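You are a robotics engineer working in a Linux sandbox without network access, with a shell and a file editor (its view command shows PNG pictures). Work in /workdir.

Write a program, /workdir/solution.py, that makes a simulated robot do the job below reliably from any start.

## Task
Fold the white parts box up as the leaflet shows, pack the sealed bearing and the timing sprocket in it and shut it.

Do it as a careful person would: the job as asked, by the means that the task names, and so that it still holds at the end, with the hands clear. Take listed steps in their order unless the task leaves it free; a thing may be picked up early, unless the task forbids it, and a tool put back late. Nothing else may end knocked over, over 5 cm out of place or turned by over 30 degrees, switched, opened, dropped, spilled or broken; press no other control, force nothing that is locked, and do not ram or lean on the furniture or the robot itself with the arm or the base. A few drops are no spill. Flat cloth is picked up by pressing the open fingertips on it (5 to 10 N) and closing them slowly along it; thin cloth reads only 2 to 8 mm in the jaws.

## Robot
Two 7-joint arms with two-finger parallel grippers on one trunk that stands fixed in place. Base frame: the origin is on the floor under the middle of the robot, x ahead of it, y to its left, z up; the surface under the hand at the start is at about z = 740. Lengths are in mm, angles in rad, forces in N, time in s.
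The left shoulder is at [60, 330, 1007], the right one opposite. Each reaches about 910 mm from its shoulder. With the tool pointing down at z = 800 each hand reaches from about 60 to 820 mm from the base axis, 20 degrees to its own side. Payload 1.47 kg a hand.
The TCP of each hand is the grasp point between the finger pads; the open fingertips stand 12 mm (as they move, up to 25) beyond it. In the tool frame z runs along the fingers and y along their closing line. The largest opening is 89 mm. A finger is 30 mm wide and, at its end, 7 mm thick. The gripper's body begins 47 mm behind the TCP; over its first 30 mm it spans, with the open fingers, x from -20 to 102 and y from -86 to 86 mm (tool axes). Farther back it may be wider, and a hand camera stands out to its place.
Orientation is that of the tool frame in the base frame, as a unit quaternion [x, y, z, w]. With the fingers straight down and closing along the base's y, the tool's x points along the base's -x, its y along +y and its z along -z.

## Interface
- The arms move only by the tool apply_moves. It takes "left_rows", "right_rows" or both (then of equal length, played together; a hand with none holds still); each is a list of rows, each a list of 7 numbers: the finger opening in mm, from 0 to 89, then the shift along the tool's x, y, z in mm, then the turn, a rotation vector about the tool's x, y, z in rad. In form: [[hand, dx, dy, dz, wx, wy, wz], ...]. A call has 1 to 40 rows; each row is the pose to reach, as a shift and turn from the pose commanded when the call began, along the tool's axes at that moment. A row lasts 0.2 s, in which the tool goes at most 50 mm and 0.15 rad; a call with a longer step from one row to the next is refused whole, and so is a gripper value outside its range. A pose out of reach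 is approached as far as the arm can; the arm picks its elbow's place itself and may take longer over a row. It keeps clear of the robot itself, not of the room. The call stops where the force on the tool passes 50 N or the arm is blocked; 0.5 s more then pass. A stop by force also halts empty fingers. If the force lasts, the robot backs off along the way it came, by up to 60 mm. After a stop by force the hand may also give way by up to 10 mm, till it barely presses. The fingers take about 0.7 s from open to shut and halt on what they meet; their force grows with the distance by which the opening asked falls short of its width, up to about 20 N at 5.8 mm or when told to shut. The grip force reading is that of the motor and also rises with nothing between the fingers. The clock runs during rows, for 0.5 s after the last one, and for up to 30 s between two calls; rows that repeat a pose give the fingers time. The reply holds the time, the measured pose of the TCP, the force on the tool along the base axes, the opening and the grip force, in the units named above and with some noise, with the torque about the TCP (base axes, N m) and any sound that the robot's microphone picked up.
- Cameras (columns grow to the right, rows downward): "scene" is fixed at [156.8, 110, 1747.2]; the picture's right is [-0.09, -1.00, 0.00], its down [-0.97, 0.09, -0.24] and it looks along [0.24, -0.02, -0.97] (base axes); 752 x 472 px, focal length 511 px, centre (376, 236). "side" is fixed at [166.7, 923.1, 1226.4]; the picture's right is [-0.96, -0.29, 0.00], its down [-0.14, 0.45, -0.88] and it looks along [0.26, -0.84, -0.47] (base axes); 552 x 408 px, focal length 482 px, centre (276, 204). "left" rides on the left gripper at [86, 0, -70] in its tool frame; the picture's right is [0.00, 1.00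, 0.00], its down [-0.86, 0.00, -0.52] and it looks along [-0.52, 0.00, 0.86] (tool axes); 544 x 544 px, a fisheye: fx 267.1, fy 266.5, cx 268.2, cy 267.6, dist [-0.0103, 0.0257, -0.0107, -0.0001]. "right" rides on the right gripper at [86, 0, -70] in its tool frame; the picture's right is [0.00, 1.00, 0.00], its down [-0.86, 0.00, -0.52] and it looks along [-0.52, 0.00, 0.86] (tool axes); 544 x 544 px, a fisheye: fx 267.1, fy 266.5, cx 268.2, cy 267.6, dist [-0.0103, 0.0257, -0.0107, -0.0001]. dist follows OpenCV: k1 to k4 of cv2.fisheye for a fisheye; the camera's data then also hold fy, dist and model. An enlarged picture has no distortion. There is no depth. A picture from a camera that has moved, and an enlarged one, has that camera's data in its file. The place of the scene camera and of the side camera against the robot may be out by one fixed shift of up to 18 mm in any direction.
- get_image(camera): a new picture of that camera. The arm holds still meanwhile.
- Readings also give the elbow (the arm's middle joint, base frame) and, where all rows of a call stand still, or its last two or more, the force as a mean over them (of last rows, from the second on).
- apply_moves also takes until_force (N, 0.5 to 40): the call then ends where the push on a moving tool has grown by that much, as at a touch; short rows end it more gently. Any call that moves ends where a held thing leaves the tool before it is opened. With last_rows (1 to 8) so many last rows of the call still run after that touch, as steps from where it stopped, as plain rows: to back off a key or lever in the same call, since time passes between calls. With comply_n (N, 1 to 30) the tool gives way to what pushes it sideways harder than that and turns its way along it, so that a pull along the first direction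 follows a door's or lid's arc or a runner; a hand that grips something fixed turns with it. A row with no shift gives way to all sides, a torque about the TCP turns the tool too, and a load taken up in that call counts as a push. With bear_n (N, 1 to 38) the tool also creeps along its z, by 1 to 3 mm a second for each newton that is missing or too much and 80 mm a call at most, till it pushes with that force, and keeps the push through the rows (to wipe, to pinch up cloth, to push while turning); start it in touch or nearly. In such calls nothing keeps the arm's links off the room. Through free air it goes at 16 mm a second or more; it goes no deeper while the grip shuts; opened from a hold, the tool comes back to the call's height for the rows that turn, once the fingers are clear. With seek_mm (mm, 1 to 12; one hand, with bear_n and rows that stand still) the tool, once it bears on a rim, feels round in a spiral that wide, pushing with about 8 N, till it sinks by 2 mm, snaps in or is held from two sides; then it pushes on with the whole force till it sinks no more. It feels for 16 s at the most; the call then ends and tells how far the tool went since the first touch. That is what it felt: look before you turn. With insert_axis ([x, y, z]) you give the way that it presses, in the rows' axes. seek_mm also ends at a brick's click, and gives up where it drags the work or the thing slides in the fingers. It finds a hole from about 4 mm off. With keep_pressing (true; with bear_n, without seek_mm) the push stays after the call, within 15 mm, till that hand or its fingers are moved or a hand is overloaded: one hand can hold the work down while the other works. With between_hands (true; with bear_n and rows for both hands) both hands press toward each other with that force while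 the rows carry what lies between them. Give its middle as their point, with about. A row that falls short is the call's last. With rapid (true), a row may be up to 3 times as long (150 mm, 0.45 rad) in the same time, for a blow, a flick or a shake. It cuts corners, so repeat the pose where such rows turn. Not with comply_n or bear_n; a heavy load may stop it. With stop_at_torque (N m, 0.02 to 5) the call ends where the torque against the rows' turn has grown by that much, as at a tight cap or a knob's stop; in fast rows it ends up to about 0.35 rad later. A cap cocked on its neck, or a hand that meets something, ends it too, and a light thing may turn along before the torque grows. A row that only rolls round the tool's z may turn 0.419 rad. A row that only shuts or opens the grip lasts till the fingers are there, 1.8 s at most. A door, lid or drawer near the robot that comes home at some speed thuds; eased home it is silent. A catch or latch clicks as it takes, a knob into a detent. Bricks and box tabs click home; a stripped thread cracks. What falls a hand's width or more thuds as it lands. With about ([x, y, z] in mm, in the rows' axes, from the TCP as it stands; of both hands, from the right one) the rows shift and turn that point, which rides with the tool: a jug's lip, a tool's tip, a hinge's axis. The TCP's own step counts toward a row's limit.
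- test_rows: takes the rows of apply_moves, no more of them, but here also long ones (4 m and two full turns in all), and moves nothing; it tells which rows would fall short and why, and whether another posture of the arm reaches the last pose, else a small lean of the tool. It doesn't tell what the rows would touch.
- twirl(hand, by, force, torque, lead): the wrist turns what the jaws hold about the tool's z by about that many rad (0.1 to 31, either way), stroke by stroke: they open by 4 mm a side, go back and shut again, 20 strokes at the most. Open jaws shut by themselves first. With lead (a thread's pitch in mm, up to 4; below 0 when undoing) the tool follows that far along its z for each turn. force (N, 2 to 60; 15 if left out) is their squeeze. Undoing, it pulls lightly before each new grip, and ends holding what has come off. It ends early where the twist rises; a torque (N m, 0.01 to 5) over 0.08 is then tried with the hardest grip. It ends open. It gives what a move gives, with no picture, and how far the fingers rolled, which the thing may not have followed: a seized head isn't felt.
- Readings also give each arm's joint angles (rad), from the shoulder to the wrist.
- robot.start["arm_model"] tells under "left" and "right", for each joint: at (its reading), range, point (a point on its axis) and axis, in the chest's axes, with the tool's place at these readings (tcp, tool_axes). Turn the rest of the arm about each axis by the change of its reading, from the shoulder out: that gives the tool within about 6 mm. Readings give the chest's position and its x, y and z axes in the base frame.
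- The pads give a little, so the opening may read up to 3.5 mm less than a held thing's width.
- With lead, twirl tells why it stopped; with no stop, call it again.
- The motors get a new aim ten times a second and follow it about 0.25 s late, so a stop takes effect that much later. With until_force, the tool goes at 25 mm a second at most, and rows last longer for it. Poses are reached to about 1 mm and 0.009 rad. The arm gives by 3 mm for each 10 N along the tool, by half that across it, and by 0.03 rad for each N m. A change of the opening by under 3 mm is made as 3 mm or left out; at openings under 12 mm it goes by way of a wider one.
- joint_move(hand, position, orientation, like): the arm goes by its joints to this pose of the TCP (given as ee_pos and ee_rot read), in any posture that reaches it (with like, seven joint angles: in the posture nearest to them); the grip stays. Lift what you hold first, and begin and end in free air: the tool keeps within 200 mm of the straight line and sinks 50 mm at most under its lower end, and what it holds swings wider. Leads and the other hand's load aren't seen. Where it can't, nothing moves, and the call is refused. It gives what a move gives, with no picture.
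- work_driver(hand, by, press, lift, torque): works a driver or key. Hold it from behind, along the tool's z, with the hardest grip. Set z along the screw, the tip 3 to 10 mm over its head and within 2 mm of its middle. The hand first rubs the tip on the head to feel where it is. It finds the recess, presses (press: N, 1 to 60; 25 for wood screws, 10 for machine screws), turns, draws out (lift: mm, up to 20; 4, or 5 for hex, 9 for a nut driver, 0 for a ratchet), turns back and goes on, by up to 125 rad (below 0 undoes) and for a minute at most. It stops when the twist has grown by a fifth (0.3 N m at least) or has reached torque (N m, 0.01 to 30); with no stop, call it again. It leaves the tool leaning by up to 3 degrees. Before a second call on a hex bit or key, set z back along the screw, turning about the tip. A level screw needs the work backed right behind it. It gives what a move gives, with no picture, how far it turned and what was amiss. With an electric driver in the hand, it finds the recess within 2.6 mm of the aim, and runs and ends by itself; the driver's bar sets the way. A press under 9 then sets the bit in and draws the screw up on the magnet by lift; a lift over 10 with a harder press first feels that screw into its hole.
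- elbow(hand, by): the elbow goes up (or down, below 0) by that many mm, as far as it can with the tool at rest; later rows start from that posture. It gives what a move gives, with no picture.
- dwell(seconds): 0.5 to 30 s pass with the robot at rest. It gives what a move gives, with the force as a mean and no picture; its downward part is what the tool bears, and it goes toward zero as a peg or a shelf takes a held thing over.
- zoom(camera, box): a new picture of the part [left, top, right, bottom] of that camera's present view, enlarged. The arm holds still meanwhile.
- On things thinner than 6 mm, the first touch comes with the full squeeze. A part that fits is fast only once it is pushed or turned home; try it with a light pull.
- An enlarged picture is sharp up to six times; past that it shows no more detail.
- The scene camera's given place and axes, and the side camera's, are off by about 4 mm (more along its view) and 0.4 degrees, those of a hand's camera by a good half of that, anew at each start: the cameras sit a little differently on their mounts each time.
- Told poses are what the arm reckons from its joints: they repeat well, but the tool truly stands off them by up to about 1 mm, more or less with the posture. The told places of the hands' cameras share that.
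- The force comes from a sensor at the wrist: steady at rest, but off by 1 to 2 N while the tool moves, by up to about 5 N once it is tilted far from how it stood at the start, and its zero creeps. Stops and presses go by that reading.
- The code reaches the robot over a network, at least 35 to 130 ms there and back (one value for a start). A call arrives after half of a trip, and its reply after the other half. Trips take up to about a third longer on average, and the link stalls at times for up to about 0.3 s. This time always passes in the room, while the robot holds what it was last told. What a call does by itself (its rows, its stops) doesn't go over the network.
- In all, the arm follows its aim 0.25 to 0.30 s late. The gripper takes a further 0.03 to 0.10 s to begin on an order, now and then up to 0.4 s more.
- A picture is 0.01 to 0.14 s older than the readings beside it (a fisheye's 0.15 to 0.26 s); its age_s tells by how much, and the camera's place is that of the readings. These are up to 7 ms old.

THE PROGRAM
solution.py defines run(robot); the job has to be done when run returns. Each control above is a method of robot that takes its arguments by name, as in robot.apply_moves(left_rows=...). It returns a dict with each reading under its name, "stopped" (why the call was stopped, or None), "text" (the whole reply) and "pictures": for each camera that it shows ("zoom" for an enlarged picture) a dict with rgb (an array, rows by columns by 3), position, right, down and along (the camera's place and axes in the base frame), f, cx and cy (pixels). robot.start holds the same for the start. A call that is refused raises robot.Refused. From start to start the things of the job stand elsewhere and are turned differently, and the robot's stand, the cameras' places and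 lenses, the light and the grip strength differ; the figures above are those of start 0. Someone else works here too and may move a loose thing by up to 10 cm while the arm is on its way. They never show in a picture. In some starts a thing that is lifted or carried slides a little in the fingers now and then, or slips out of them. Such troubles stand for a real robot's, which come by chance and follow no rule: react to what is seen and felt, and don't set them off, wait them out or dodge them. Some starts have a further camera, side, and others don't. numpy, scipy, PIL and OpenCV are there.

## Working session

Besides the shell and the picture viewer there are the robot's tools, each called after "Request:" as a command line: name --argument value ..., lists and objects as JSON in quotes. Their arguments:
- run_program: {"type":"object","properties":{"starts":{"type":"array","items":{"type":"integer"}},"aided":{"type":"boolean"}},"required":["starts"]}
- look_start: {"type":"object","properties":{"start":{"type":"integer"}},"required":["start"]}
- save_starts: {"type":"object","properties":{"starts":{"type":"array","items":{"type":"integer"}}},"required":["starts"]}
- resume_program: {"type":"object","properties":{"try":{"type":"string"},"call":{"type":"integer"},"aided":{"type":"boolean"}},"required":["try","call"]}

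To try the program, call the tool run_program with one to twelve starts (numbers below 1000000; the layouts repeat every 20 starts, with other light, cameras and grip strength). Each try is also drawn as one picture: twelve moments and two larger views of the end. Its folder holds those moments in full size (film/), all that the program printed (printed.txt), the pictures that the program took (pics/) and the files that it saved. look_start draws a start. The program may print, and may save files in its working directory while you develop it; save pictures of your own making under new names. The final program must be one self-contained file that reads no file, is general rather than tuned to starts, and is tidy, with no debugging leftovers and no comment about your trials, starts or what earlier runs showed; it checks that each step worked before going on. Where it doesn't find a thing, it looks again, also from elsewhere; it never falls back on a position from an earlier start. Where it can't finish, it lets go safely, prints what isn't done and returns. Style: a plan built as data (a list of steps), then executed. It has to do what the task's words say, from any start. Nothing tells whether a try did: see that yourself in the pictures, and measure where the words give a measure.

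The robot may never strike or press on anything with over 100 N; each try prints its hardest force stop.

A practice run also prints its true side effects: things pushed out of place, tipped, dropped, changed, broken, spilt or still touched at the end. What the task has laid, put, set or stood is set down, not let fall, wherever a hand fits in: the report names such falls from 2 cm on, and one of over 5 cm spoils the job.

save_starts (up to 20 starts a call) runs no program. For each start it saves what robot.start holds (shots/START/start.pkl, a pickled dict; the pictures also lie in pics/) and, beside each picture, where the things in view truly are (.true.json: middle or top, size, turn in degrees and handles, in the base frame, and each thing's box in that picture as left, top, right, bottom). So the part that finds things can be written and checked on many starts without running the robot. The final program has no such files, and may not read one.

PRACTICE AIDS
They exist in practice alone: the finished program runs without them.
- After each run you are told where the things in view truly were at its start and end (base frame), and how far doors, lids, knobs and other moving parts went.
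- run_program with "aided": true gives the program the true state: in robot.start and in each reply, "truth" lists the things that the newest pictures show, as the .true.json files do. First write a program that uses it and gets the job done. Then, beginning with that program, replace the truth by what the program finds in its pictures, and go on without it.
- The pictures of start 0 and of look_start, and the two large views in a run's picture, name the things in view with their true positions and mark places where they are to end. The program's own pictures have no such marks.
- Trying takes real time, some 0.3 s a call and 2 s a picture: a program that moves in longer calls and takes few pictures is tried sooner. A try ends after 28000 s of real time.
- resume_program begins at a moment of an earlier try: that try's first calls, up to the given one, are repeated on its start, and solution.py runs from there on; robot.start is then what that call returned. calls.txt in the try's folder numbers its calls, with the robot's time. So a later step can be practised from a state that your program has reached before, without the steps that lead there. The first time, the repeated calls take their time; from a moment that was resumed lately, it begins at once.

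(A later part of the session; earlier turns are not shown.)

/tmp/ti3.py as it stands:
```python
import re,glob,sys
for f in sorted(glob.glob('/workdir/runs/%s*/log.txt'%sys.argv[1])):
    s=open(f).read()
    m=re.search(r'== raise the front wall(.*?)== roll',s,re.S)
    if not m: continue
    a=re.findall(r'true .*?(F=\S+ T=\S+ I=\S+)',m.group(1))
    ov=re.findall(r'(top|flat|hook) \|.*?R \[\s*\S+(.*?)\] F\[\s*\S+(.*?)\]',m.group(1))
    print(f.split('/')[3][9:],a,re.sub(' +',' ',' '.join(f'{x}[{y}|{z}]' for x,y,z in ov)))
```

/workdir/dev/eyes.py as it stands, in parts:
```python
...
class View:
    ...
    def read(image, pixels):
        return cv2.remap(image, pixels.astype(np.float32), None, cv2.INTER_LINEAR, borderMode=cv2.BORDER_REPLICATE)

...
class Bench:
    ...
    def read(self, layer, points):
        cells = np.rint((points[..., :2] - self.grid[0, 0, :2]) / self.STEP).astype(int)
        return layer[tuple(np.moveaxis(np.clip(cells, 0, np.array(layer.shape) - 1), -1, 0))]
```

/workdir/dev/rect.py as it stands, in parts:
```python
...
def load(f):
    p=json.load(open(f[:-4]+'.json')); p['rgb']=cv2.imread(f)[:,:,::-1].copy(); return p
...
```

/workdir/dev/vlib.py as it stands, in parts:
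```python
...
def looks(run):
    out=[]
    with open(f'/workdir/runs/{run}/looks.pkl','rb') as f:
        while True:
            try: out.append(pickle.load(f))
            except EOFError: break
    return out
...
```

```bash
cd /workdir/dev; ./lg 079_start93 'shut the lid' XXX; echo ------; ./lg 079_start90 'shut the lid' XXX
```

```text
== shut the lid t=1018 call=577
 confirm 0.51 moved 1.7
TROUBLE shut the lid : the box has been moved
 true [510.7 -90.4 -0.4] F=89 T=89 I=91 B?88 L=33 W-=98 W+=98 P=59 b[-32.7 -0.9 12. ] s[36.3 -0.4 13. ] tilt 0
 seen [512.3 -90.1 -0.2] F=90 T=85 I=87 B=21 L=37 W-=98 W+=98 P=58 agree 0.95
 VISION ERR [1.7 0.2 0.3] {'L': 4}
 parts b[-33.8 0.2] s[36.8 -0.3] ['bearing', 'sprocket']
 confirm 0.43 moved 1.7
 over | L [0.4 45.5 79.2] F[-0.3 0.6 0.5] w0 R [-0.2 -96.1 38. ] F[-0.3 -1.2 0.1] w0 |
 flap | L [0.3 45.3 79.2] F[-0.1 -0.1 -0.3] w0 R [0.2 -73.5 116.8] F[0.1 -0.8 0.7] w30 |
 aimed | L [0.1 98.9 37.9] F[0.4 3.6 0.2] w0 R [0.8 -63.5 103.1] F[0.8 -3.1 1. ] w31 |
 in | L [0. 98.2 37.9] F[0.5 2.8 0.2] w0 R [0.6 -68.9 74.2] F[-0.4 -2.8 0.6] w31 |
 handed | L [0.1 97.3 37.7] F[-0.1 0.6 -0.2] w0 R [0.4 -82.6 63.7] F[-0.1 1. 1.6] w57 |
 pressed | L [0.1 97.3 37.7] F[-0. 0.7 0. ] w0 R [0.3 -85.1 39.5] F[0.1 -0.4 1.3] w56 |
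 true [489.6 -89.6 -2.2] F=89 T=89 I=91 B?88 L=93 W-=98 W+=88 P=87 b[-47.5 46.8 12. ] s[64. -14.9 24. ] tilt 0
 seen [491.4 -89.5 -2.1] F=89 T=85 I=87 B=87 L=93 W-=98 W+=98 P=84 agree 1.00
 VISION ERR [1.8 0.2 0.1] {'S-': 5, 'W+': 10}
 parts b[-12.8 -0.9] s[57.7 1.1] ['bearing', 'sprocket']
END t= 1155.9
------
== shut the lid t=1077 call=597
 confirm 0.39 moved 2.4
TROUBLE shut the lid : the box has been moved
 true [483.3 -92.4 1.1] F=89 T=90 I=90 B?88 L=34 W-=97 W+=98 P=59 b[-33.3 2. 12. ] s[35.7 1.7 13. ] tilt 0
 seen [484.3 -90. 1.1] F=88 T=84 I=87 B=21 L=40 W-=97 W+=98 P=57 agree 0.99
 VISION ERR [1. 2.4 -0. ] {'T': -6, 'L': 6}
 parts b[-33.8 1.9] s[36.5 1.9] ['bearing', 'sprocket']
 confirm 0.42 moved 2.6
 over | L [0.2 45.5 79.4] F[-0.2 0.2 1.1] w0 R [-0.3 -97.1 38.4] F[0.5 -0.8 -0.4] w0 |
 flap | L [0.5 45.6 79.1] F[0.2 0.2 0.2] w0 R [0.7 -73.9 117.3] F[0.2 -0. 0.1] w30 |
 aimed | L [0.4 98.5 37.4] F[-0.1 2.7 0. ] w0 R [0.8 -63.5 103.4] F[0.6 -2.6 0.7] w30 |
 in | L [0.3 97.6 37.5] F[-0.2 0.9 0.3] w0 R [0.9 -69.1 74.1] F[0.4 -2. 0.2] w30 |
 handed | L [0.3 97.6 37.4] F[0.1 0.6 -0.3] w0 R [0.3 -83.3 63.9] F[0.6 0.7 0.3] w56 |
 pressed | L [0.4 97.6 37.3] F[-0.3 0.2 -0.3] w0 R [0.5 -85.1 39.9] F[0.2 0.5 -0.6] w56 |
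 true [483.6 -96.4 2.9] F=89 T=90 I=90 B?88 L=93 W-=90 W+=98 P=86 b[-54.5 62.2 12. ] s[35.6 3.6 13. ] tilt 0
 seen [484.4 -94.4 2.9] F=88 T=84 I=87 B=86 L=94 W-=97 W+=98 P=86 agree 1.00
 VISION ERR [0.8 2. -0. ] {'T': -6, 'W-': 7}
 parts b[-33.6 7.4] s[36.7 5.1] ['bearing', 'sprocket']
END t= 1217.5
```

```bash
cd /workdir/runs/079_start93; ls . film pics | head -80; tail -30 calls.txt; cat printed.txt | tail
```

```text
.:
calls.txt
film
film.png
last.pkl
log.txt
looks.pkl
pics
printed.txt
solution.py
state.pkl

film:
00_0s.png
01_38s.png
02_86s.png
03_124s.png
04_178s.png
05_284s.png
06_400s.png
07_611s.png
08_716s.png
09_836s.png
10_1031s.png
11_1156s.png

pics:
000_left.json
000_left.png
000_right.json
000_right.png
000_scene.json
000_scene.png
000_side.json
000_side.png
006_left.json
006_left.png
007_right.json
007_right.png
012_left.json
012_left.png
013_right.json
013_right.png
021_right.json
021_right.png
025_left.json
025_left.png
044_left.json
044_left.png
045_right.json
045_right.png
052_right.json
052_right.png
053_left.json
053_left.png
068_left.json
068_left.png
069_right.json
069_right.png
076_left.json
076_left.png
077_right.json
077_right.png
082_left.json
082_left.png
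083_right.json
083_right.png
091_right.json
091_right.png
092_left.json
092_left.png
130_left.json
130_left.png
131_right.json
131_right.png
138_right.json
138_right.png
139_left.json
139_left.png
175_left.json
592 1035.5 s get_image
593 1035.6 s get_image
594 1039.7 s apply_moves
595 1040.8 s apply_moves
596 1043.4 s apply_moves
597 1045.8 s apply_moves
598 1045.9 s get_image
599 1045.9 s get_image
600 1047.6 s apply_moves
601 1049.8 s apply_moves
602 1055.6 s apply_moves
603 1059.1 s apply_moves
604 1061.5 s apply_moves
605 1063.9 s apply_moves
606 1065.5 s apply_moves
607 1067.3 s apply_moves
608 1069.4 s apply_moves
609 1072.8 s apply_moves
610 1074.8 s apply_moves
611 1083.3 s dwell
612 1085.1 s apply_moves
613 1086.7 s apply_moves
614 1087.5 s apply_moves
615 1088.5 s apply_moves
616 1090.7 s apply_moves
617 1091.8 s apply_moves
618 1091.9 s get_image
619 1092.0 s get_image
620 1125.3 s dwell
621 1155.9 s dwell
TROUBLE shut the lid : the box has been moved
The box is folded, packed and shut.
```

```bash
cd /workdir/runs; for d in 0[5-7]*_start*; do l=$(sed -n '/== shut the lid/,$p' $d/log.txt 2>/dev/null | grep ' true ' | tail -1 | grep -o 'L=[0-9]* W.*tilt'); t=$(sed -n '/== shut the lid/,$p' $d/log.txt 2>/dev/null | grep -c TROUBLE); [ -n "$l" ] && echo "$d tr=$t $l" | sed -E 's/ +/ /g'; done
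```

```text
053_start3 tr=0 L=94 W-=98 W+=98 P=86 b[-36.2 0.5 12. ] s[31.9 0.6 13. ] tilt
053_start4 tr=0 L=93 W-=95 W+=98 P=86 b[-36.1 0.5 12. ] s[33. 1. 13.] tilt
053_start5 tr=0 L=93 W-=97 W+=97 P=86 b[-33.7 0.5 12. ] s[34.3 0.7 13. ] tilt
054_start10 tr=0 L=93 W-=98 W+=98 P=86 b[-35.8 -1.2 12. ] s[33.2 -1.5 13. ] tilt
054_start11 tr=0 L=93 W-=96 W+=98 P=87 b[-35.3 0.1 12. ] s[33.7 -1.3 13. ] tilt
054_start12 tr=0 L=93 W-=96 W+=97 P=86 b[-34.5 1.5 12. ] s[33.5 0.7 13. ] tilt
054_start14 tr=0 L=93 W-=96 W+=98 P=86 b[-34.6 -1.2 12. ] s[34.4 -1. 13. ] tilt
054_start2 tr=0 L=93 W-=97 W+=98 P=86 b[-35.3 0.1 12. ] s[33.7 -0.3 13. ] tilt
054_start6 tr=0 L=93 W-=96 W+=98 P=87 b[-36.8 -0.7 12. ] s[34.2 -2. 13. ] tilt
054_start9 tr=0 L=93 W-=97 W+=98 P=86 b[-34.6 -0.8 12. ] s[33.5 -0.9 13. ] tilt
055_start20 tr=0 L=93 W-=95 W+=97 P=86 b[-34.8 -0.3 12. ] s[33.2 -1.4 13. ] tilt
055_start21 tr=0 L=93 W-=97 W+=98 P=86 b[-34.8 -0.5 12. ] s[34.2 0.3 13. ] tilt
055_start23 tr=0 L=93 W-=96 W+=98 P=86 b[-35.8 -0.5 12. ] s[32.2 -0.6 13. ] tilt
055_start24 tr=0 L=93 W-=97 W+=98 P=87 b[-35.2 -1.8 12. ] s[30.8 -1.6 13. ] tilt
055_start27 tr=0 L=93 W-=96 W+=98 P=87 b[-36.6 0.3 12. ] s[35.4 -0.1 13. ] tilt
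055_start28 tr=0 L=93 W-=96 W+=97 P=86 b[-35.6 -0.3 12. ] s[33.4 -1.4 13. ] tilt
055_start33 tr=0 L=93 W-=98 W+=98 P=87 b[-35.2 -0.9 12. ] s[37.8 0.1 13. ] tilt
055_start35 tr=0 L=93 W-=96 W+=98 P=86 b[-34.6 -0.7 12. ] s[34.4 -1. 13. ] tilt
055_start36 tr=0 L=93 W-=96 W+=98 P=86 b[-34.8 -1.7 12. ] s[34.3 -1.5 13. ] tilt
055_start37 tr=0 L=93 W-=96 W+=98 P=86 b[-34.2 0.5 12. ] s[32.8 -0.2 13. ] tilt
055_start38 tr=0 L=93 W-=95 W+=97 P=86 b[-34.6 -1.4 12. ] s[33.4 -0.9 13. ] tilt
055_start39 tr=0 L=93 W-=96 W+=98 P=86 b[-34.8 -1.2 12. ] s[33.2 -0.5 13. ] tilt
060_start27 tr=0 L=93 W-=97 W+=98 P=86 b[-31.4 -0.2 12. ] s[35.6 -0. 13. ] tilt
061_start40 tr=0 L=93 W-=96 W+=98 P=87 b[-34.8 -0.5 12. ] s[33.2 -0.7 13. ] tilt
061_start41 tr=0 L=93 W-=96 W+=98 P=87 b[-35.5 -1.5 12. ] s[32.5 -1.3 13. ] tilt
061_start42 tr=0 L=93 W-=96 W+=98 P=87 b[-34.3 -0.6 12. ] s[34.7 -0.1 13. ] tilt
061_start43 tr=0 L=93 W-=97 W+=98 P=86 b[-34.6 -0.8 12. ] s[32.5 -0.9 13. ] tilt
061_start44 tr=0 L=93 W-=97 W+=98 P=86 b[-32.8 -4.5 12. ] s[33.3 -1.3 13. ] tilt
061_start45 tr=0 L=93 W-=98 W+=98 P=87 b[-34.7 -1.2 12. ] s[34.3 -0. 13. ] tilt
061_start46 tr=0 L=93 W-=96 W+=98 P=86 b[-33.2 -1. 12. ] s[33.8 0.2 13. ] tilt
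061_start49 tr=0 L=93 W-=97 W+=98 P=86 b[-35.3 0.8 12. ] s[32.7 0.5 13. ] tilt
061_start50 tr=0 L=93 W-=98 W+=98 P=87 b[-35.8 -1.7 12. ] s[33.2 -1. 13. ] tilt
061_start51 tr=0 L=93 W-=96 W+=98 P=86 b[-34.6 0.6 12. ] s[35.4 0.1 13. ] tilt
061_start52 tr=0 L=93 W-=97 W+=98 P=86 b[-33.5 -0.6 12. ] s[33.5 -1.6 13. ] tilt
061_start54 tr=0 L=93 W-=97 W+=98 P=86 b[-34.7 -1.4 12. ] s[34.3 -1.3 13. ] tilt
062_start44 tr=3 L=93 W-=93 W+=97 P=85 b[30.3 46.7 12. ] s[ 46.1 -48.6 13. ] tilt
063_start44 tr=2 L=94 W-=88 W+=89 P=85 b[-54.8 61.5 12. ] s[ 51.6 -23.4 13. ] tilt
065_start52 tr=0 L=93 W-=97 W+=98 P=86 b[-32.6 -1. 12. ] s[34.4 -2.3 13. ] tilt
067_start73 tr=0 L=93 W-=93 W+=88 P=87 b[-53.2 60.6 12. ] s[53.8 -8.1 13. ] tilt
067_start76 tr=0 L=93 W-=96 W+=98 P=86 b[-33.2 1. 12. ] s[34.8 0.2 13. ] tilt
067_start78 tr=0 L=93 W-=95 W+=98 P=87 b[-34.8 -0.9 12. ] s[34.2 0.1 13. ] tilt
068_start76 tr=0 L=93 W-=96 W+=98 P=86 b[-34.2 0.4 12. ] s[33.8 0.4 13. ] tilt
069_start76 tr=0 L=93 W-=96 W+=98 P=86 b[-34.2 1. 12. ] s[33.8 1. 13. ] tilt
074_start73 tr=0 L=93 W-=98 W+=98 P=86 b[-36.3 -0.1 12. ] s[37.7 -0.2 13. ] tilt
074_start76 tr=1 L=93 W-=97 W+=98 P=86 b[-33.8 -0.1 12. ] s[34.2 -0.6 13. ] tilt
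074_start78 tr=0 L=93 W-=95 W+=98 P=87 b[-34.2 -2.1 12. ] s[32.8 -2.1 13. ] tilt
074_start81 tr=0 L=93 W-=97 W+=98 P=87 b[-34.8 -0.4 12. ] s[33.2 -0.9 13. ] tilt
074_start83 tr=0 L=93 W-=96 W+=98 P=87 b[-34.2 0.3 12. ] s[34.8 0.5 13. ] tilt
074_start84 tr=0 L=93 W-=96 W+=97 P=87 b[-35.7 -0.2 12. ] s[33.3 -0. 13. ] tilt
074_start85 tr=0 L=93 W-=98 W+=98 P=86 b[-34.5 -0.5 12. ] s[33.5 -1.3 13. ] tilt
074_start86 tr=0 L=93 W-=96 W+=97 P=87 b[-35.8 -0.1 12. ] s[33.2 -0.1 13. ] tilt
074_start87 tr=0 L=93 W-=96 W+=98 P=87 b[-35.8 -1.1 12. ] s[32.2 -1.1 13. ] tilt
074_start88 tr=0 L=93 W-=96 W+=98 P=87 b[-32.7 0.3 12. ] s[35.3 0.5 13. ] tilt
079_start82 tr=0 L=93 W-=96 W+=98 P=87 b[-33.7 0.5 12. ] s[33.3 -0.3 13. ] tilt
079_start89 tr=1 L=93 W-=96 W+=97 P=86 b[-34.3 -0. 12. ] s[34.7 -0.2 13. ] tilt
079_start90 tr=1 L=93 W-=90 W+=98 P=86 b[-54.5 62.2 12. ] s[35.6 3.6 13. ] tilt
079_start91 tr=0 L=93 W-=97 W+=98 P=86 b[-34.2 0.5 12. ] s[33.8 0.7 13. ] tilt
079_start92 tr=0 L=93 W-=97 W+=98 P=87 b[-32.8 0.9 12. ] s[35.2 1.4 13. ] tilt
079_start93 tr=1 L=93 W-=98 W+=88 P=87 b[-47.5 46.8 12. ] s[ 64. -14.9 24. ] tilt
079_start94 tr=0 L=93 W-=97 W+=98 P=87 b[-34.8 0.8 12. ] s[33.2 0.5 13. ] tilt
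079_start95 tr=0 L=93 W-=96 W+=98 P=87 b[-33.3 -0.4 12. ] s[34.7 1.1 13. ] tilt
079_start96 tr=1 L=93 W-=96 W+=98 P=87 b[-33.5 0.4 12. ] s[35.5 0.4 13. ] tilt
079_start97 tr=0 L=93 W-=96 W+=98 P=86 b[-32.7 1.4 12. ] s[34.3 1.9 13. ] tilt
079_start99 tr=1 L=93 W-=97 W+=98 P=87 b[-32.3 1. 12. ] s[34.7 -0.3 13. ] tilt
```

```bash
cd /workdir/runs; python3 - <<'E'
import pickle
for d in ('079_start93','079_start90','067_start73'):
    R=[]
    with open(d+'/looks.pkl','rb') as f:
        while True:
            try: R.append(pickle.load(f))
            except EOFError: break
    print(d)
    for r in R[-5:]:
        print('  ',r['step'],r['kind'],round(r['t']),r['true'] is not None and r['true'][:3].round(1),r['parts'])
E
cd /workdir/dev; ./lg 067_start73 'shut the lid' XXX; tail -24 ../runs/079_start91/calls.txt
```

```text
079_start93
   pack the sprocket look 1018 [ 5.107e+02 -9.040e+01 -4.000e-01] {'bearing': [478.0, -91.0, 752.0], 'sprocket': [547.0, -91.0, 753.0]}
   shut the lid confirm 1026 [ 5.106e+02 -9.040e+01 -5.000e-01] {'bearing': [478.0, -91.0, 752.0], 'sprocket': [547.0, -91.0, 753.0]}
   shut the lid look 1036 [ 5.107e+02 -9.040e+01 -4.000e-01] {'bearing': [478.0, -91.0, 752.0], 'sprocket': [547.0, -91.0, 753.0]}
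   shut the lid confirm 1046 [ 5.106e+02 -9.040e+01 -5.000e-01] {'bearing': [478.0, -91.0, 752.0], 'sprocket': [547.0, -91.0, 753.0]}
   shut the lid look 1092 [489.6 -89.6  -2.2] {'bearing': [444.0, -41.0, 752.0], 'sprocket': [553.0, -107.0, 764.0]}
079_start90
   pack the sprocket look 1077 [483.3 -92.4   1.1] {'bearing': [450.0, -91.0, 752.0], 'sprocket': [519.0, -90.0, 753.0]}
   shut the lid confirm 1085 [483.4 -92.4   1.1] {'bearing': [450.0, -91.0, 752.0], 'sprocket': [519.0, -90.0, 753.0]}
   shut the lid look 1096 [483.3 -92.4   1.1] {'bearing': [450.0, -91.0, 752.0], 'sprocket': [519.0, -90.0, 753.0]}
   shut the lid confirm 1105 [483.4 -92.4   1.1] {'bearing': [450.0, -91.0, 752.0], 'sprocket': [519.0, -90.0, 753.0]}
   shut the lid look 1153 [483.6 -96.4   2.9] {'bearing': [426.0, -37.0, 752.0], 'sprocket': [519.0, -91.0, 753.0]}
067_start73
   pack the sprocket  1006 [ 5.124e+02 -9.040e+01 -4.000e-01] {'bearing': [478.0, -90.0, 752.0], 'sprocket': [730.0, -181.0, 750.0]}
   pack the sprocket confirm 1009 [ 5.124e+02 -9.030e+01 -4.000e-01] {'bearing': [478.0, -90.0, 752.0], 'sprocket': [730.0, -181.0, 750.0]}
   pack the sprocket look 1036 [ 5.124e+02 -9.040e+01 -4.000e-01] {'bearing': [478.0, -90.0, 752.0], 'sprocket': [550.0, -91.0, 753.0]}
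   shut the lid confirm 1044 [ 5.124e+02 -9.040e+01 -5.000e-01] {'bearing': [478.0, -90.0, 752.0], 'sprocket': [550.0, -91.0, 753.0]}
   shut the lid look 1092 [499.8 -91.2  -4. ] {'bearing': [451.0, -27.0, 752.0], 'sprocket': [553.0, -103.0, 753.0]}
== shut the lid t=1036 call=555
 confirm 0.57 moved 1.2
 over | L [1. 45.2 78.7] F[-1.1 -0.4 -0.7] w0 R [-0.7 -96.9 38.4] F[-0.2 -1. -0.2] w0 | F=89 T=89 I=90 B=90 L=63 W-=98 W+=98 P=60 [-11.5 0.2] 0
 flap | L [1. 45.2 78.5] F[-0.7 -1.2 -0.7] w0 R [0.1 -86.9 102.4] F[0.1 -0.1 -0.1] w0 | F=89 T=89 I=90 B=86 L=73 W-=98 W+=98 P=60 [-11.5 0.2] 0
 aimed | L [0.2 98.6 37.1] F[0.2 3.7 -0.6] w0 R [0.5 -77.8 89.5] F[1.3 -2.9 0.8] w0 | F=89 T=89 I=90 B=86 L=74 W-?97 W+=98 P=95 [-11.8 -0.4] 0
 in | L [0.3 98.1 36.9] F[0.6 2.6 -1.1] w0 R [0.1 -82.1 60.7] F[0. -3.6 0.2] w0 | F=89 T=89 I=90 B=87 L=83 W-?97 W+=98 P=98 [-11.8 -0.4] 0
 pressed | L [0.3 97.1 37.1] F[0.3 0.3 -0.3] w0 R [0. -65.8 54. ] F[-0. 0.1 -0.1] w0 | F=89 T=89 I=90 B=88 L=93 W-?97 W+=88 P=87 [-11.8 -1.7] 0
 true [499.8 -91.2 -4. ] F=89 T=89 I=90 B?88 L=93 W-=93 W+=88 P=87 b[-53.2 60.6 12. ] s[53.8 -8.1 13. ] tilt 0
 seen [499. -90.3 -4.2] F=89 T=87 I=91 B=87 L=94 W-=97 W+=99 P=86 agree 1.00
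 VISION ERR [-0.9 0.9 -0.2] {'W-': 4, 'W+': 11}
 parts b[-22. -0.] s[50.8 4.4] ['bearing', 'sprocket']
END t= 1092.0
631 1131.4 s get_image
632 1131.5 s get_image
633 1133.2 s apply_moves
634 1135.5 s apply_moves
635 1141.3 s apply_moves
636 1144.8 s apply_moves
637 1147.2 s apply_moves
638 1149.7 s apply_moves
639 1151.3 s apply_moves
640 1153.2 s apply_moves
641 1155.4 s apply_moves
642 1158.6 s apply_moves
643 1160.7 s apply_moves
644 1169.3 s dwell
645 1171.1 s apply_moves
646 1172.7 s apply_moves
647 1173.6 s apply_moves
648 1174.6 s apply_moves
649 1176.7 s apply_moves
650 1177.9 s apply_moves
651 1178.0 s get_image
652 1178.3 s get_image
653 1211.9 s dwell
654 1242.5 s dwell
```

View /workdir/runs/079_start93/film.png

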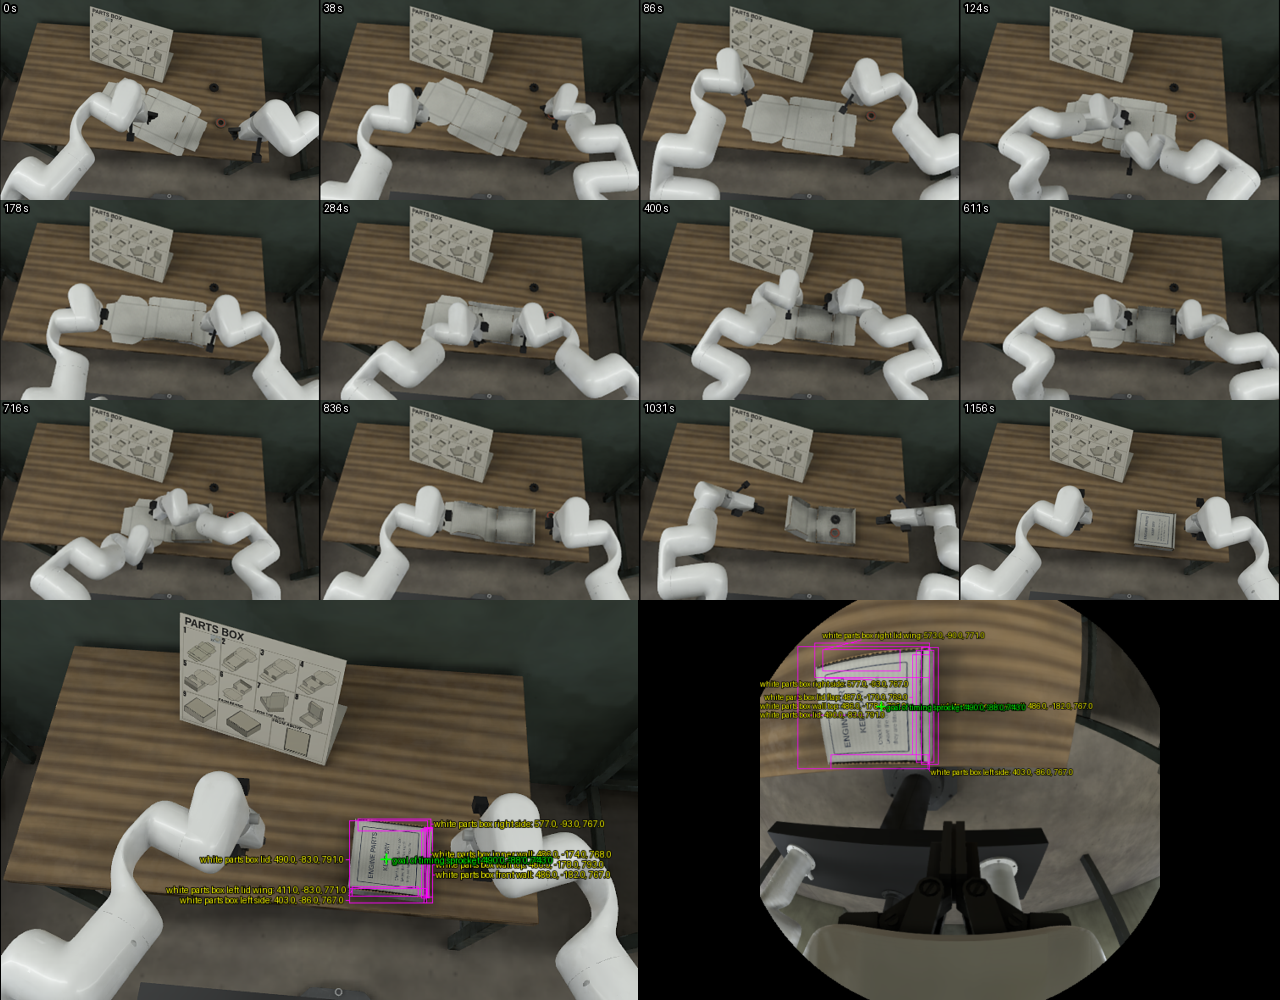

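```bash
cd /workdir/dev; cat eyes.py; cat vlib.py
```

```text
# ---------------------------------------------------------------- pictures

PARTS = {"bearing": 18.0, "sprocket": 10.0}    # the height at which each part's marks are looked for
WOOD_BLUE = 0.64    # blue over red of the bench, with the card taken as white
GRIPPER_ROW = 283   # the shut fingers show in a wedge below this row of a hand's picture


class Camera:
    """What is learned about a hand's camera: its mount's shift and turn, and how white looks in it."""

    def __init__(self):
        self.mount, self.tint = np.zeros(6), None


class View:
    """A picture from a hand's fisheye camera."""

    def __init__(self, picture, camera):
        self.picture, self.camera, self.mount = picture, camera, camera.mount
        self.axes = np.array([picture[name] for name in ("right", "down", "along")])
        rgb = cv2.GaussianBlur(np.asarray(picture["rgb"], np.float32), (0, 0), 0.6)
        pixels = rgb[:GRIPPER_ROW].reshape(-1, 3)
        white = pixels[pixels[:, 2] >= np.percentile(pixels[:, 2], 96)].mean(0)
        if camera.tint is None:
            camera.tint = white / white[0]
        self.colours = rgb / (camera.tint * white[0])
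        self.whiteness = (self.colours[..., 2] - WOOD_BLUE * self.colours[..., 0]) / (1 - WOOD_BLUE)

    def eye(self):
        return self.picture["position"] + self.mount[:3] @ self.axes

    def project(self, points):
        picture = self.picture
        ray = (points - self.eye()) @ (cv2.Rodrigues(np.radians(self.mount[3:]))[0] @ self.axes).T
        off = np.maximum(np.hypot(ray[..., 0], ray[..., 1]), 1e-9)
        angle = np.arctan2(off, ray[..., 2])
        bent = angle * np.polyval([*picture["dist"][::-1], 1], angle ** 2)
        return ray[..., :2] * (bent / off)[..., None] * (picture["f"], picture["fy"]) + (picture["cx"], picture["cy"])

    def shows(self, pixels):
        u, v = pixels[..., 0], pixels[..., 1]
        middle = np.hypot(u - self.picture["cx"], v - self.picture["cy"])
        lowest = GRIPPER_ROW + np.clip(1.3 * (abs(u - self.picture["cx"]) - 25), 0, 110)
        return (u > 3) & (u < self.colours.shape[1] - 4) & (v > 3) & (v < lowest) & (middle < 295)

    @staticmethod
    def read(image, pixels):
        return cv2.remap(image, pixels.astype(np.float32), None, cv2.INTER_LINEAR, borderMode=cv2.BORDER_REPLICATE)

    def outline(self, box):
        """The edge points at which white card should end here: their numbers, pixels and outward normals."""
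        points, tangents = box.edges()
        pixels, eye = self.project(points), self.eye()
        index = np.flatnonzero(self.shows(pixels))
        points, pixels = points[index], pixels[index]
        aside = np.cross(points - eye, tangents[index])
        aside /= np.linalg.norm(aside, axis=1)[:, None]
        depth, white = (np.reshape(each, (3, -1)) for each in
                        box.cast(eye, np.vstack([points, points - 1.2 * aside, points + 1.2 * aside])))
        keep = (depth[0] > 0.997) & (white[1] != white[2])
        along = self.project(points + tangents[index]) - pixels
        normals = along[:, ::-1] * (1, -1) / np.linalg.norm(along, axis=1)[:, None]
        normals *= (np.sign(np.sum(normals * (self.project(points + aside) - pixels), 1)) * (2 * white[1] - 1))[:, None]
        return index[keep], pixels[keep], normals[keep]

    def drops(self, pixels, normals, offsets):
        """How much the whiteness falls across each edge point, at these offsets along its normal."""
        if not len(pixels):
            return np.zeros((0, len(offsets)))
        places = pixels[:, None] + normals[:, None] * offsets[:, None]
        ahead, beside = 1.1 * normals[:, None], normals[:, None, ::-1] * (1, -1)
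        inside, outside = (np.mean([self.read(self.whiteness, places + side * ahead + step * beside)
                                    for step in (-1.3, 0, 1.3)], 0) for side in (-1, 1))
        return (inside - outside) / (np.maximum(np.maximum(inside, outside), 0) + 0.25)

    def match(self, box, span):
        """Pair the outline with the nearest strong edges of the picture, `span` pixels off at most."""
        index, pixels, normals = self.outline(box)
        offsets = np.arange(-span, span + 0.1, 0.25)
        drops = self.drops(pixels, normals, offsets)
        best = (drops * (1 - 0.4 * (offsets / span) ** 2)).argmax(1)
        keep = drops[np.arange(len(best)), best] > 0.18
        return index[keep], (pixels + normals * offsets[best][:, None])[keep], normals[keep]


def refine(views, box, spans, loose=(), calibrate=False):
    """Fit the box's place and folds (mainly the loose ones), or else its place and the cameras' mounts."""
    mounts = list({view.camera: view.mount for view in views}.values()) if calibrate else []
    free = 3 if calibrate else len(NAMES) + 2
    guess = np.r_[box.numbers()[:free], np.zeros(6 * len(mounts))]
    slack = np.r_[[100.0] * 3, [6.0 if name in loose else 0.6 for name in NAMES[1:free - 2]],
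                  np.tile([2.0] * 3 + [0.3] * 3, len(mounts))]
    numbers = np.concatenate([box.numbers()[:free], *mounts])

    def placed(numbers):
        for mount, values in zip(mounts, numbers[free:].reshape(-1, 6)):
            mount[:] = values
        return Box.of(np.r_[numbers[:free], box.numbers()[free:]])

    def misses(numbers):
        points = placed(numbers).edges()[0]
        return np.concatenate([np.sum((view.project(points[index]) - pixels) * normals, 1)
                               for view, (index, pixels, normals) in zip(views, matches)])

    for span in spans:
        matches = [view.match(placed(numbers), span) for view in views]
        miss = misses(numbers)
        jacobian = np.column_stack([misses(numbers + step) - miss for step in np.eye(len(numbers)) / 100]) * 100
        step = np.zeros(len(numbers))
        for width in (span, span / 2, span / 4, span / 4):
            weighted = jacobian.T / (1 + ((miss + jacobian @ step) / width) ** 2)
            step = np.linalg.solve(weighted @ jacobian + np.diag(slack ** -2),
                                   (guess - numbers) / slack ** 2 - weighted @ miss)
        numbers = numbers + step
        numbers[3:free] = np.maximum(numbers[3:free], LEAST_FOLDS[:free - 3])
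    return placed(numbers)


def evidence(views, box, span=0.8):
    """For every edge point that should show: its panel, and how many pixels off it does show (inf if not)."""
    owners, misses, offsets = [], [], np.arange(-span, span + 0.1, 0.8)
    for view in views:
        index, pixels, normals = view.outline(box)
        owners.append(OWNER[index])
        misses.append(np.where(view.drops(pixels, normals, offsets) > 0.18, abs(offsets), np.inf).min(1))
    return np.concatenate(owners), np.concatenate(misses)


def agreement(views, box):
    """The share of the box's outline that the pictures bear out."""
    misses = evidence(views, box)[1]
    return np.isfinite(misses).sum() / max(len(misses), 100)


def bench_grid(middle, half, step, z):
    x, y = (np.arange(-size, size + 1, step) + centre for centre, size in zip(middle, half))
    return np.stack(np.meshgrid(x, y, [z], indexing="ij"), -1)[:, :, 0]


def from_above(view, grid):
    """The picture's colours on a level grid, and where it shows that grid."""
    pixels = view.project(grid)
    return view.read(view.colours, pixels), view.shows(pixels)


def is_card(colours):
    return (colours[..., 2] > 0.82 * colours[..., 0]) & (colours[..., 2] > 0.45)


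def is_wood(colours):
    return (abs(colours[..., 2] / (colours[..., 0] + 0.01) - WOOD_BLUE) < 0.09) & (colours[..., 0] > 0.22)


def search(views, box, reach, turn):
    """Find the box within `reach` mm and `turn` degrees by the shape of its white area."""
    step, half = 4, 400
    middle = box.origin[:2]
    near, wide = (bench_grid(middle, (size, size), step, TABLE_Z + CARD) for size in (half, half + reach))
    turns, scores = np.arange(-turn, turn + 1, 3), 0
    for view in views:
        colours, shown = from_above(view, wide)
        seen = (np.where(is_card(colours), 1, -1) * shown).astype(np.float32)
        shape = np.isfinite(box.cast(view.eye(), near.reshape(-1, 3))[0]).reshape(near.shape[:2]).astype(np.float32)
        shape = 2 * shape - cv2.dilate(shape, np.ones((11, 11)))
        pivot = (half / step, half / step)
        scores += np.array([cv2.matchTemplate(seen, cv2.warpAffine(
            shape, cv2.getRotationMatrix2D(pivot, float(angle), 1), shape.shape), cv2.TM_CCORR) for angle in turns])
    best, row, column = np.unravel_index(scores.argmax(), scores.shape)
    return Box(*(middle - reach + step * vec(row, column)), box.yaw + turns[best], box.folds)


def judge(views, place):
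    """A measure of how well a box at about this place explains the pictures, by its edges and its area."""
    grid = bench_grid(place.point((0, 80, 0))[:2], (200, 340), 6, TABLE_Z)
    cells = []
    for view in views:
        colours, shown = from_above(view, grid)
        worth = (1.0 * is_card(colours) - is_wood(colours)) * shown
        cells.append((view.eye(), grid[worth != 0], worth[worth != 0]))

    def merit(box):
        edges = np.sum(np.maximum(1 - evidence(views, box, 2.4)[1] / 4, -0.5))
        return edges + sum(worth @ np.isfinite(box.cast(eye, points)[0]) for eye, points, worth in cells)
    return merit


def track(views, box, before, after):
    """The box as the pictures show it, or None. Some folds may be anywhere from `before` to `after`."""
    def fitted(boxes, loose):
        return [refine(views, box, (10, 6, 4, 2.5, 2, 2), loose) for box in boxes]
    ends = [box.folded(after), box] if after else [box]
    places = fitted(ends, ())
    if max(agreement(views, place) for place in places) < 0.7:
        places += fitted([search(views, end, 140, 30) for end in ends], ())
    place = max(places, key=lambda place: np.isfinite(evidence(views, place)[1]).sum())
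    merit = judge(views, place)
    way = [place.folded({name: before[name] + share * (after[name] - before[name]) for name in after})
           for share in np.linspace(0, 1, 16 * bool(after))]
    found = max(fitted([place.folded(end.folds) for end in ends] + sorted(way, key=merit)[-2:], after), key=merit)
    return found if agreement(views, found) > 0.7 else None


def ring(inner, outer, step):
    """A kernel that takes the mean between two radii."""
    reach = np.arange(-40, 40 + step / 2, step)
    radius = np.hypot(*np.meshgrid(reach, reach))
    kernel = ((radius >= inner) & (radius <= outer)).astype(np.float32)
    return kernel / kernel.sum()


def likeness(view, name, grid, step, box):
    """How much each point of the grid looks like the middle of the part, and how well it is seen."""
    colours, shown = from_above(view, grid)
    coarse = grid[::4, ::4]
    unhidden = np.float32(box.cast(view.eye(), coarse.reshape(-1, 3))[0] > 1).reshape(coarse.shape[:2])
    red, green, blue = np.moveaxis(colours, -1, 0)

    def mean(image, inner, outer):
        return cv2.filter2D(image.astype(np.float32), -1, ring(inner, outer, step))
    seal = (red - 1.84 * green + 0.84 * blue) * 5    # the bearing's red seal; nil for wood and for grey
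    score = (mean(seal, 13, 20) - np.maximum(mean(seal, 0, 8), mean(seal, 26, 32))) / (mean(red, 31, 39) + 0.05)
    if name == "sprocket":
        dark = np.clip((blue / (red + 0.01) - 0.7) / 0.2, 0, 1) * np.clip((0.6 - red) / 0.15, 0, 1)
        score = mean(dark, 0, 23) - 1.5 * mean(dark, 31, 39) - np.clip(score, 0, 1)
    unhidden = mean(cv2.resize(unhidden, shown.shape[::-1]), 0, 25)
    return score, (mean(shown, 0, 30) > 0.97) * ((unhidden + 0.1) / np.linalg.norm(grid - view.eye(), axis=-1)) ** 4


def find_part(views, name, middle, half, box, bench):
    """The part's middle, if it lies within `half` of `middle` and on the bench, or else None."""
    step = 2
    grid = bench_grid(middle, np.add(half, 40), step, TABLE_Z + PARTS[name] + 1)
    scores, weights = np.moveaxis([likeness(view, name, grid, step, box) for view in views], 1, 0)
    score = np.sum(scores * weights, 0) / (np.sum(weights, 0) + 1e-30) * np.all(abs(grid[..., :2] - middle) <= half, -1)
    score *= bench.read(bench.inside, grid) > 5
    best = np.unravel_index(score.argmax(), score.shape)
    SCORES[name] = score[best], (score * (np.linalg.norm(grid - grid[best], axis=-1) > 45)).max()
    if score[best] < 0.5:
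        return None
    return grid[(score > 0.85 * score[best]) & (np.linalg.norm(grid - grid[best], axis=-1) < 15)].mean(0)[:2]


class Bench:
    """A map of the bench: how far each point lies inside its rim, and from what stands on it."""

    STEP = 4

    def __init__(self, views, box):
        self.grid = bench_grid((500, 0), (440, 720), self.STEP, TABLE_Z)
        wood, seen = np.zeros((2, *self.grid.shape[:2]), bool)
        for view in views:
            colours, shown = from_above(view, self.grid)
            wood |= shown & is_wood(cv2.blur(colours, (2, 2)))
            seen |= shown
        wood = cv2.morphologyEx(wood.astype(np.uint8), cv2.MORPH_OPEN, np.ones((5, 5)))
        _, labels, stats, _ = cv2.connectedComponentsWithStats(wood)
        wood = (stats[:, cv2.CC_STAT_AREA] > 1500)[labels] & (wood > 0)
        top = cv2.fillConvexPoly(np.zeros(wood.shape, np.uint8), cv2.convexHull(cv2.findNonZero(np.uint8(wood))), 1)
        other = top & np.uint8(seen & ~wood & (box.distance(self.grid) > 14))
        _, labels, stats, _ = cv2.connectedComponentsWithStats(cv2.morphologyEx(other, cv2.MORPH_OPEN, np.ones((9, 9))))
        taken = np.uint8((stats[:, cv2.CC_STAT_AREA] > 700)[labels] & (labels > 0))
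        self.inside = self.distance(top) - self.distance(1 - top)
        self.room = self.distance(1 - taken)

    def distance(self, mask):
        return cv2.distanceTransform(mask, cv2.DIST_L2, 5) * self.STEP

    def read(self, layer, points):
        cells = np.rint((points[..., :2] - self.grid[0, 0, :2]) / self.STEP).astype(int)
        return layer[tuple(np.moveaxis(np.clip(cells, 0, np.array(layer.shape) - 1), -1, 0))]
import json,glob,pickle,sys
import numpy as np, cv2
from PIL import Image
np.set_printoptions(precision=2,suppress=True,linewidth=200)
def src(*fs):
    g={}
    exec(''.join(open('/workdir/dev/'+f).read() for f in fs),g); return g
def start(i): return pickle.load(open(f'/workdir/shots/{i}/start.pkl','rb'))
def truth(i):
    T={}
    for f in glob.glob(f'/workdir/shots/{i}/pics/*.true.json'):
        d=json.load(open(f)); d=d['things'] if isinstance(d,dict) else d
        for t in d: T[t['name'].replace('white parts box','').strip() or 'box']=t
    return T
def project(pic,P):
    d=P-np.array(pic['position']); x=d@pic['right']; y=d@pic['down']; z=d@pic['along']
    r=np.hypot(x,y); t=np.arctan2(r,z); k=pic['dist']
    td=t*(1+k[0]*t**2+k[1]*t**4+k[2]*t**6+k[3]*t**8)/np.maximum(r,1e-9)
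    return np.stack([pic['f']*x*td+pic['cx'],pic['fy']*y*td+pic['cy']],-1)
def looks(run):
    out=[]
    with open(f'/workdir/runs/{run}/looks.pkl','rb') as f:
        while True:
            try: out.append(pickle.load(f))
            except EOFError: break
    return out
def views(g,r):
    vs=[]
    for p,m,t in zip(r['pics'],r['mounts'],r['tints']):
        c=g['Camera'](); c.mount[:]=m; c.tint=t
        vs.append(g['View'](dict(p,rgb=cv2.imdecode(p['rgb'],1)),c))
    return vs
def draw(v,box=None,k=1.0,crop=(0,0,544,400)):
    im=np.ascontiguousarray(np.asarray(v.picture['rgb'])); im=cv2.resize(im,None,fx=k,fy=k,interpolation=cv2.INTER_CUBIC)
    if box is not None:
        i,px,n=v.outline(box); d=v.drops(px,n,np.array([-.8,0,.8])).max(1)
        for p,x in zip(px,d): cv2.circle(im,tuple(int(round((c+.5)*k-.5)) for c in p),1,(0,220,0) if x>.18 else (255,0,0),-1)
    a,b,c,d=(int(x*k) for x in crop); return im[b:d,a:c]
```

```bash
cd /workdir/dev; python3 /tmp/ti3.py 079; python3 /tmp/ti3.py 074; diff <(sed -n '/^def raise_front/,/^def press_tabs/p' ../dev_final_a/job.py) <(sed -n '/^def raise_front/,/^def press_tabs/p' job.py)
```

```text
80 ['F=46 T=46 I=29'] top[ -74.4 59.7| -0.5 5.1] flat[ -74.4 51. | -0.7 23.4] hook[ -38.5 25.6| 2.8 1.9]
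82 ['F=46 T=47 I=25'] top[ -76.3 59.6| -0.9 4.4] flat[ -75.5 51.8| -0.8 23.9] hook[ -38. 26.4| 2.4 2.2]
89 ['F=46 T=46 I=25'] top[ -74.7 58.8| 0.4 5.2] flat[ -73.6 52. | -0.1 23.7] hook[ -36.8 25.3| 3.7 1.8]
90 ['F=49 T=53 I=17'] top[ -74.9 60. | -0.3 3.9] flat[ -74.1 51.7| -0.9 22.9] hook[ -39.1 25.4| 1.3 3.1]
91 ['F=52 T=54 I=14'] top[ -76.2 59.4| -2.7 4.8] flat[ -75.3 52.6| -1.8 23.8] hook[ -38.4 26.9| 1.9 4.2]
92 ['F=52 T=53 I=14'] top[ -76.9 59.9| -2.8 5.4] flat[ -75.8 52.8| 0.2 22.6] hook[ -38.7 26.9| 1.2 4.5]
93 ['F=46 T=46 I=28'] top[ -75.9 60. | -0. 4.7] flat[ -74.4 52.3| -1.9 24.5] hook[ -37.9 25.9| 1.7 2.4]
94 ['F=46 T=46 I=31'] top[ -75.6 59.4| 0.1 5. ] flat[ -74.9 52.2| 0.3 18.8] hook[ -37.9 25.8| 3.4 2.7]
95 ['F=52 T=54 I=14'] top[ -75.1 60.1| -3.2 5. ] flat[ -73.9 51.6| -1.1 21.7] hook[ -38.3 26.7| 1.4 4.3]
96 ['F=52 T=54 I=14'] top[ -75.8 60.2| -3.2 4. ] flat[ -74.7 52.3| -1.4 23.7] hook[ -39.1 26.8| 1.3 3.8]
97 ['F=48 T=52 I=16'] top[ -76.9 60. | -0.6 4.4] flat[ -76.3 51.7| -0.3 23.7] hook[ -38.4 26.3| 0.8 4.1]
99 ['F=52 T=54 I=14'] top[ -76.3 59.5| -2.7 4.6] flat[ -74.9 52.8| -1.2 24.2] hook[ -38.3 26.8| 1. 4.1]
73 ['F=50 T=51 I=15'] hook[ -38.8 26.7| 1.1 4.4]
76 ['F=49 T=51 I=15'] hook[ -38.9 26.9| 1.5 4.2]
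78 ['F=50 T=50 I=16'] hook[ -37.7 25.9| 1.5 3.9]
80 ['F=50 T=36 I=32'] hook[ -38.2 25.9| 0.9 2.6]
81 ['F=49 T=51 I=15'] hook[ -38.4 26. | 1.6 3.9]
83 ['F=49 T=51 I=15'] hook[ -38.4 26.4| 1.1 4.2]
84 ['F=49 T=51 I=15'] hook[ -38.2 26.5| 1.8 3.5]
85 ['F=50 T=51 I=15'] hook[ -38.9 26.8| 1.6 4.3]
86 ['F=50 T=48 I=18'] hook[ -38.1 25.9| 1. 3. ]
87 ['F=50 T=51 I=15'] hook[ -38.9 26.5| 1.4 3.7]
88 ['F=49 T=50 I=14'] hook[ -38.9 26.9| 1.5 4.4]
10c10
<     over = (60, 72), (40, 80), (15, 88), (0, 92), (-15, 90), (-30, 84), (-40, 72), (-42, 65), (-43, 57), (-72, 56)
---
>     over = (56, 64), (36, 72), (15, 77), (0, 80), (-10, 78), (-19, 72), (-25, 64), (-28, 57)
11a12,16
>     PEEK(job, 'top')
>     flat = box.pose((0, -76, 53), -270, (0, 8))     # the tabs reach their slots only if the upper crease is well set
>     rig.bear({"right": (flat, crease.push(3, 26))}, within=4.0)
>     PEEK(job, 'flat')
>     rig.go("right", crease.pose(-32, 56), crease.pose(-72, 56), speed=40.0, rest=2)
23,26c28,33
<     def rolled(wall, roll):
<         tip, lean = on_inner_wall(wall, roll, 36), min(40, (180 - roll) / 2)
<         gap = min(62, (tip[1] + 93.5) / np.cos(np.radians(lean))) if roll > 95 else 62
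<         return box.pose(tip - backward(lean) * gap / 2 + backward(lean - 90) * finger_rise(gap), -180, (0, -lean), gap)
---
>     def wide(wall, roll):
>         return from_front(box, on_inner_wall(wall, roll, 36), 40, 62)
> 
>     def upright(tip, lean):
>         """The upper fingertip on the inner wall, while the lower one holds the front wall square."""
>         return from_front(box, tip, lean, (tip[1] + 93.5) / np.cos(np.radians(lean)))
34c41
<                 with suppress(Slipped):     # the springy wall gives way between the jaws
---
>                 try:
36a44,45
>                 except Slipped:     # the springy wall gives way between the jaws
>                     press_down(rig, {"left": hold})
38,39c47,49
<     hold_floor(job, rolled(35, 40))
<     follow(*(rolled(*folds) for folds in ((48, 50), (60, 60), (75, 75), (87, 92), (90, 115), (90, 135), (90, 150))))
---
>     hold = hold_floor(job, wide(35, 40))
>     follow(wide(48, 50), wide(60, 60), wide(75, 75), upright(vec(0, -68, 61), 40))
>     follow(*(upright(on_inner_wall(90, roll, 36), (180 - roll) / 2) for roll in (115, 135, 150)))
40a51,52
>     if rig.width("right") > 40:
>         raise Failed("the inner wall has jammed between the jaws")
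46a59,60
>     else:
>         raise Failed("the inner wall does not come down")
```

```bash
cd /workdir/runs; python3 - <<'E'
import re,glob
for f in sorted(glob.glob('079_*/log.txt')):
    s=open(f).read(); out=[]
    for m in re.finditer(r'== (.*?) t=(.*?)(?=\n== |\Z)',s,re.S):
        b=re.findall(r'bench (\S+) \[\s*(\S+)\s+(\S+?)\s*\]',m.group(2))
        if b: out.append(m.group(1).replace('fold the ','').replace('raise the ','')[:9]+':'+','.join(f'{x[0]}/{x[2]}' for x in b))
    print(f[9:11],' '.join(out))
E
cd ../dev; ./lg 079_start94 'fold the near wing' 'fold the far wing' | head -40
```

```text
80 near side:-0.5/2.3 far side:-0.9/1.2 front wal:-0.5/2.7
82 near side:0.3/-0.1 far side:0.1/2.8 front wal:0.1/4.1 back wall:0.1/3. near wing:0.4/5.1 far wing:0.4/4.7 flap:0.3/4.2
89 near side:0.4/5.5 far side:0.4/3.3 front wal:0.3/4.7 back wall:0.3/5.1 near wing:0.5/6.2 far wing:0.6/3.6 flap:0.5/5.6
90 near side:0.2/4.7 far side:0.3/2.8 front wal:0.1/2.8 back wall:0.2/4.3 near wing:0.9/7.9 far wing:1.2/5.2 flap:1.0/7.3
91 near side:0.4/5.3 far side:0.6/3.2 front wal:0.5/6.6 back wall:0.5/4.7 near wing:0.6/7.9 far wing:0.9/5.3 flap:0.5/5.3
92 near side:0.3/-0.3 far side:0.5/3.4 front wal:0.4/4.8 back wall:0.5/5. near wing:0.7/6. far wing:0.9/3.9 flap:0.8/5.6
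93 near side:0.4/4.3 far side:0.7/2.9 front wal:0.5/4. back wall:0.4/4.9 near wing:0.3/5.9 far wing:0.6/3.9 flap:0.2/4.6
94 near side:0.3/0. far side:0.4/3.9 front wal:0.3/6.6 back wall:0.3/6.6 near wing:0.3/7.1 far wing:0.2/4.2 flap:0.1/5.3
95 near side:-0.4/3.6 far side:-0.6/2. front wal:-0.4/4.5 back wall:-0.4/3.6 near wing:0.8/4.9 far wing:1.2/5.7 flap:1.0/7.7
96 near side:0.3/5.2 far side:0.3/3.2 front wal:0.1/5.3 back wall:0.2/5.7 near wing:0.2/5.4 far wing:0.2/2.9 flap:0.0/4.4
97 near side:0.2/4.7 far side:0.0/2.7 front wal:0.2/2.7 back wall:0.2/4. near wing:0.5/5.5 far wing:0.6/3.5 flap:0.4/4.
99 near side:0.4/4.9,0.4/5.8 far side:0.5/3.1 front wal:0.5/4.7 back wall:0.3/4.7 near wing:0.3/6. far wing:0.5/5.4 flap:0.3/4.7
== fold the near wing t=662 call=380
 confirm 0.83 moved 1.4
 bear [-3.6 -4.8 4.3]
 bear [-3.7 -4.8 4.3]
 bear [-2.7 -4.8 3.7]
 MSG stopped in row 4 (left hand): the force on the tool passed its limit at 50 N (the readings are from after the stop); the commanded pose is now the measured one
 FAIL left [-147.3 236.3 0.5] [209.4 144.5 740.5 0.8 -0. 0.1 0. ] [0.4 -0.4 0.3] [0.7 -0.3 0.3 3.1 0.3 0.4 -2.4]
TROUBLE fold the near wing : a move was cut short (stopped in row 4 (left hand): the force on the tool passed its limit at 50 N (the readings are from after the stop); th
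 true [360.7 -89.1 0.7] F=89 T=87 I=93 B?25 L=-1 b[-68. -194.1 9. ] s[136. -193.5 10. ] tilt 0
 seen [359.5 -90.1 0.7] F=89 T=89 I=91 B=23 L=-2 W-=1 agree 0.95
 parts b[-67.6 -193.3] s[135.4 -194.1] []
 confirm 0.84 moved 1.4
 bear [-2.7 -6.7 4. ]
 bear [-3.6 -3.8 3. ]
 bench 0.3 [0.8 7.1]
 feel 5.0 1.3 [50.1 1.1] [0. -0.2]
 feel 2.0 1.5 [46.9 1.4] [0.1 0. ]
 feel -1.5 1.4 [43.5 1.1] [-0.1 0. ]
 feel -3.5 1.6 [42.4 1.5] [3. 0.3]
 touch [42.4 1.5] [3. 0.3]
 seat [42.1 0.2] [7.4 5.1]
 bear [-2.5 0.3 1.4]
 bear [-1.3 -0.7 2.3]
 bear [0.2 1.3 1.3]
 bite [42. 0.4] [9.9 0.7]
 seat [42.2 0.3] [6. 4.9]
 bear [-4.3 -0.2 2.8]
 bear [-1.5 0.4 2.1]
 bear [-1.5 0.4 2.3]
 bite [42.1 0.6] [11.5 -0.3]
 prise -2.2 [24. 33.8] [8.5 4.3]
 over 173 [-30.4 8. ] [0.9 3.8]
 true [360.2 -89.1 0.7] F=89 T=87 I=93 B?23 L=-1 W-=97 b[-67.5 -194.1 9. ] s[136.5 -193.5 10. ] tilt 0
 seen [359.3 -90.2 0.5] F=89 T=89 I=91 B=22 L=-3 W-=98 agree 0.93
 parts b[-67. -193.4] s[136.3 -195.5] []
== fold the far wing t=780 call=449
```

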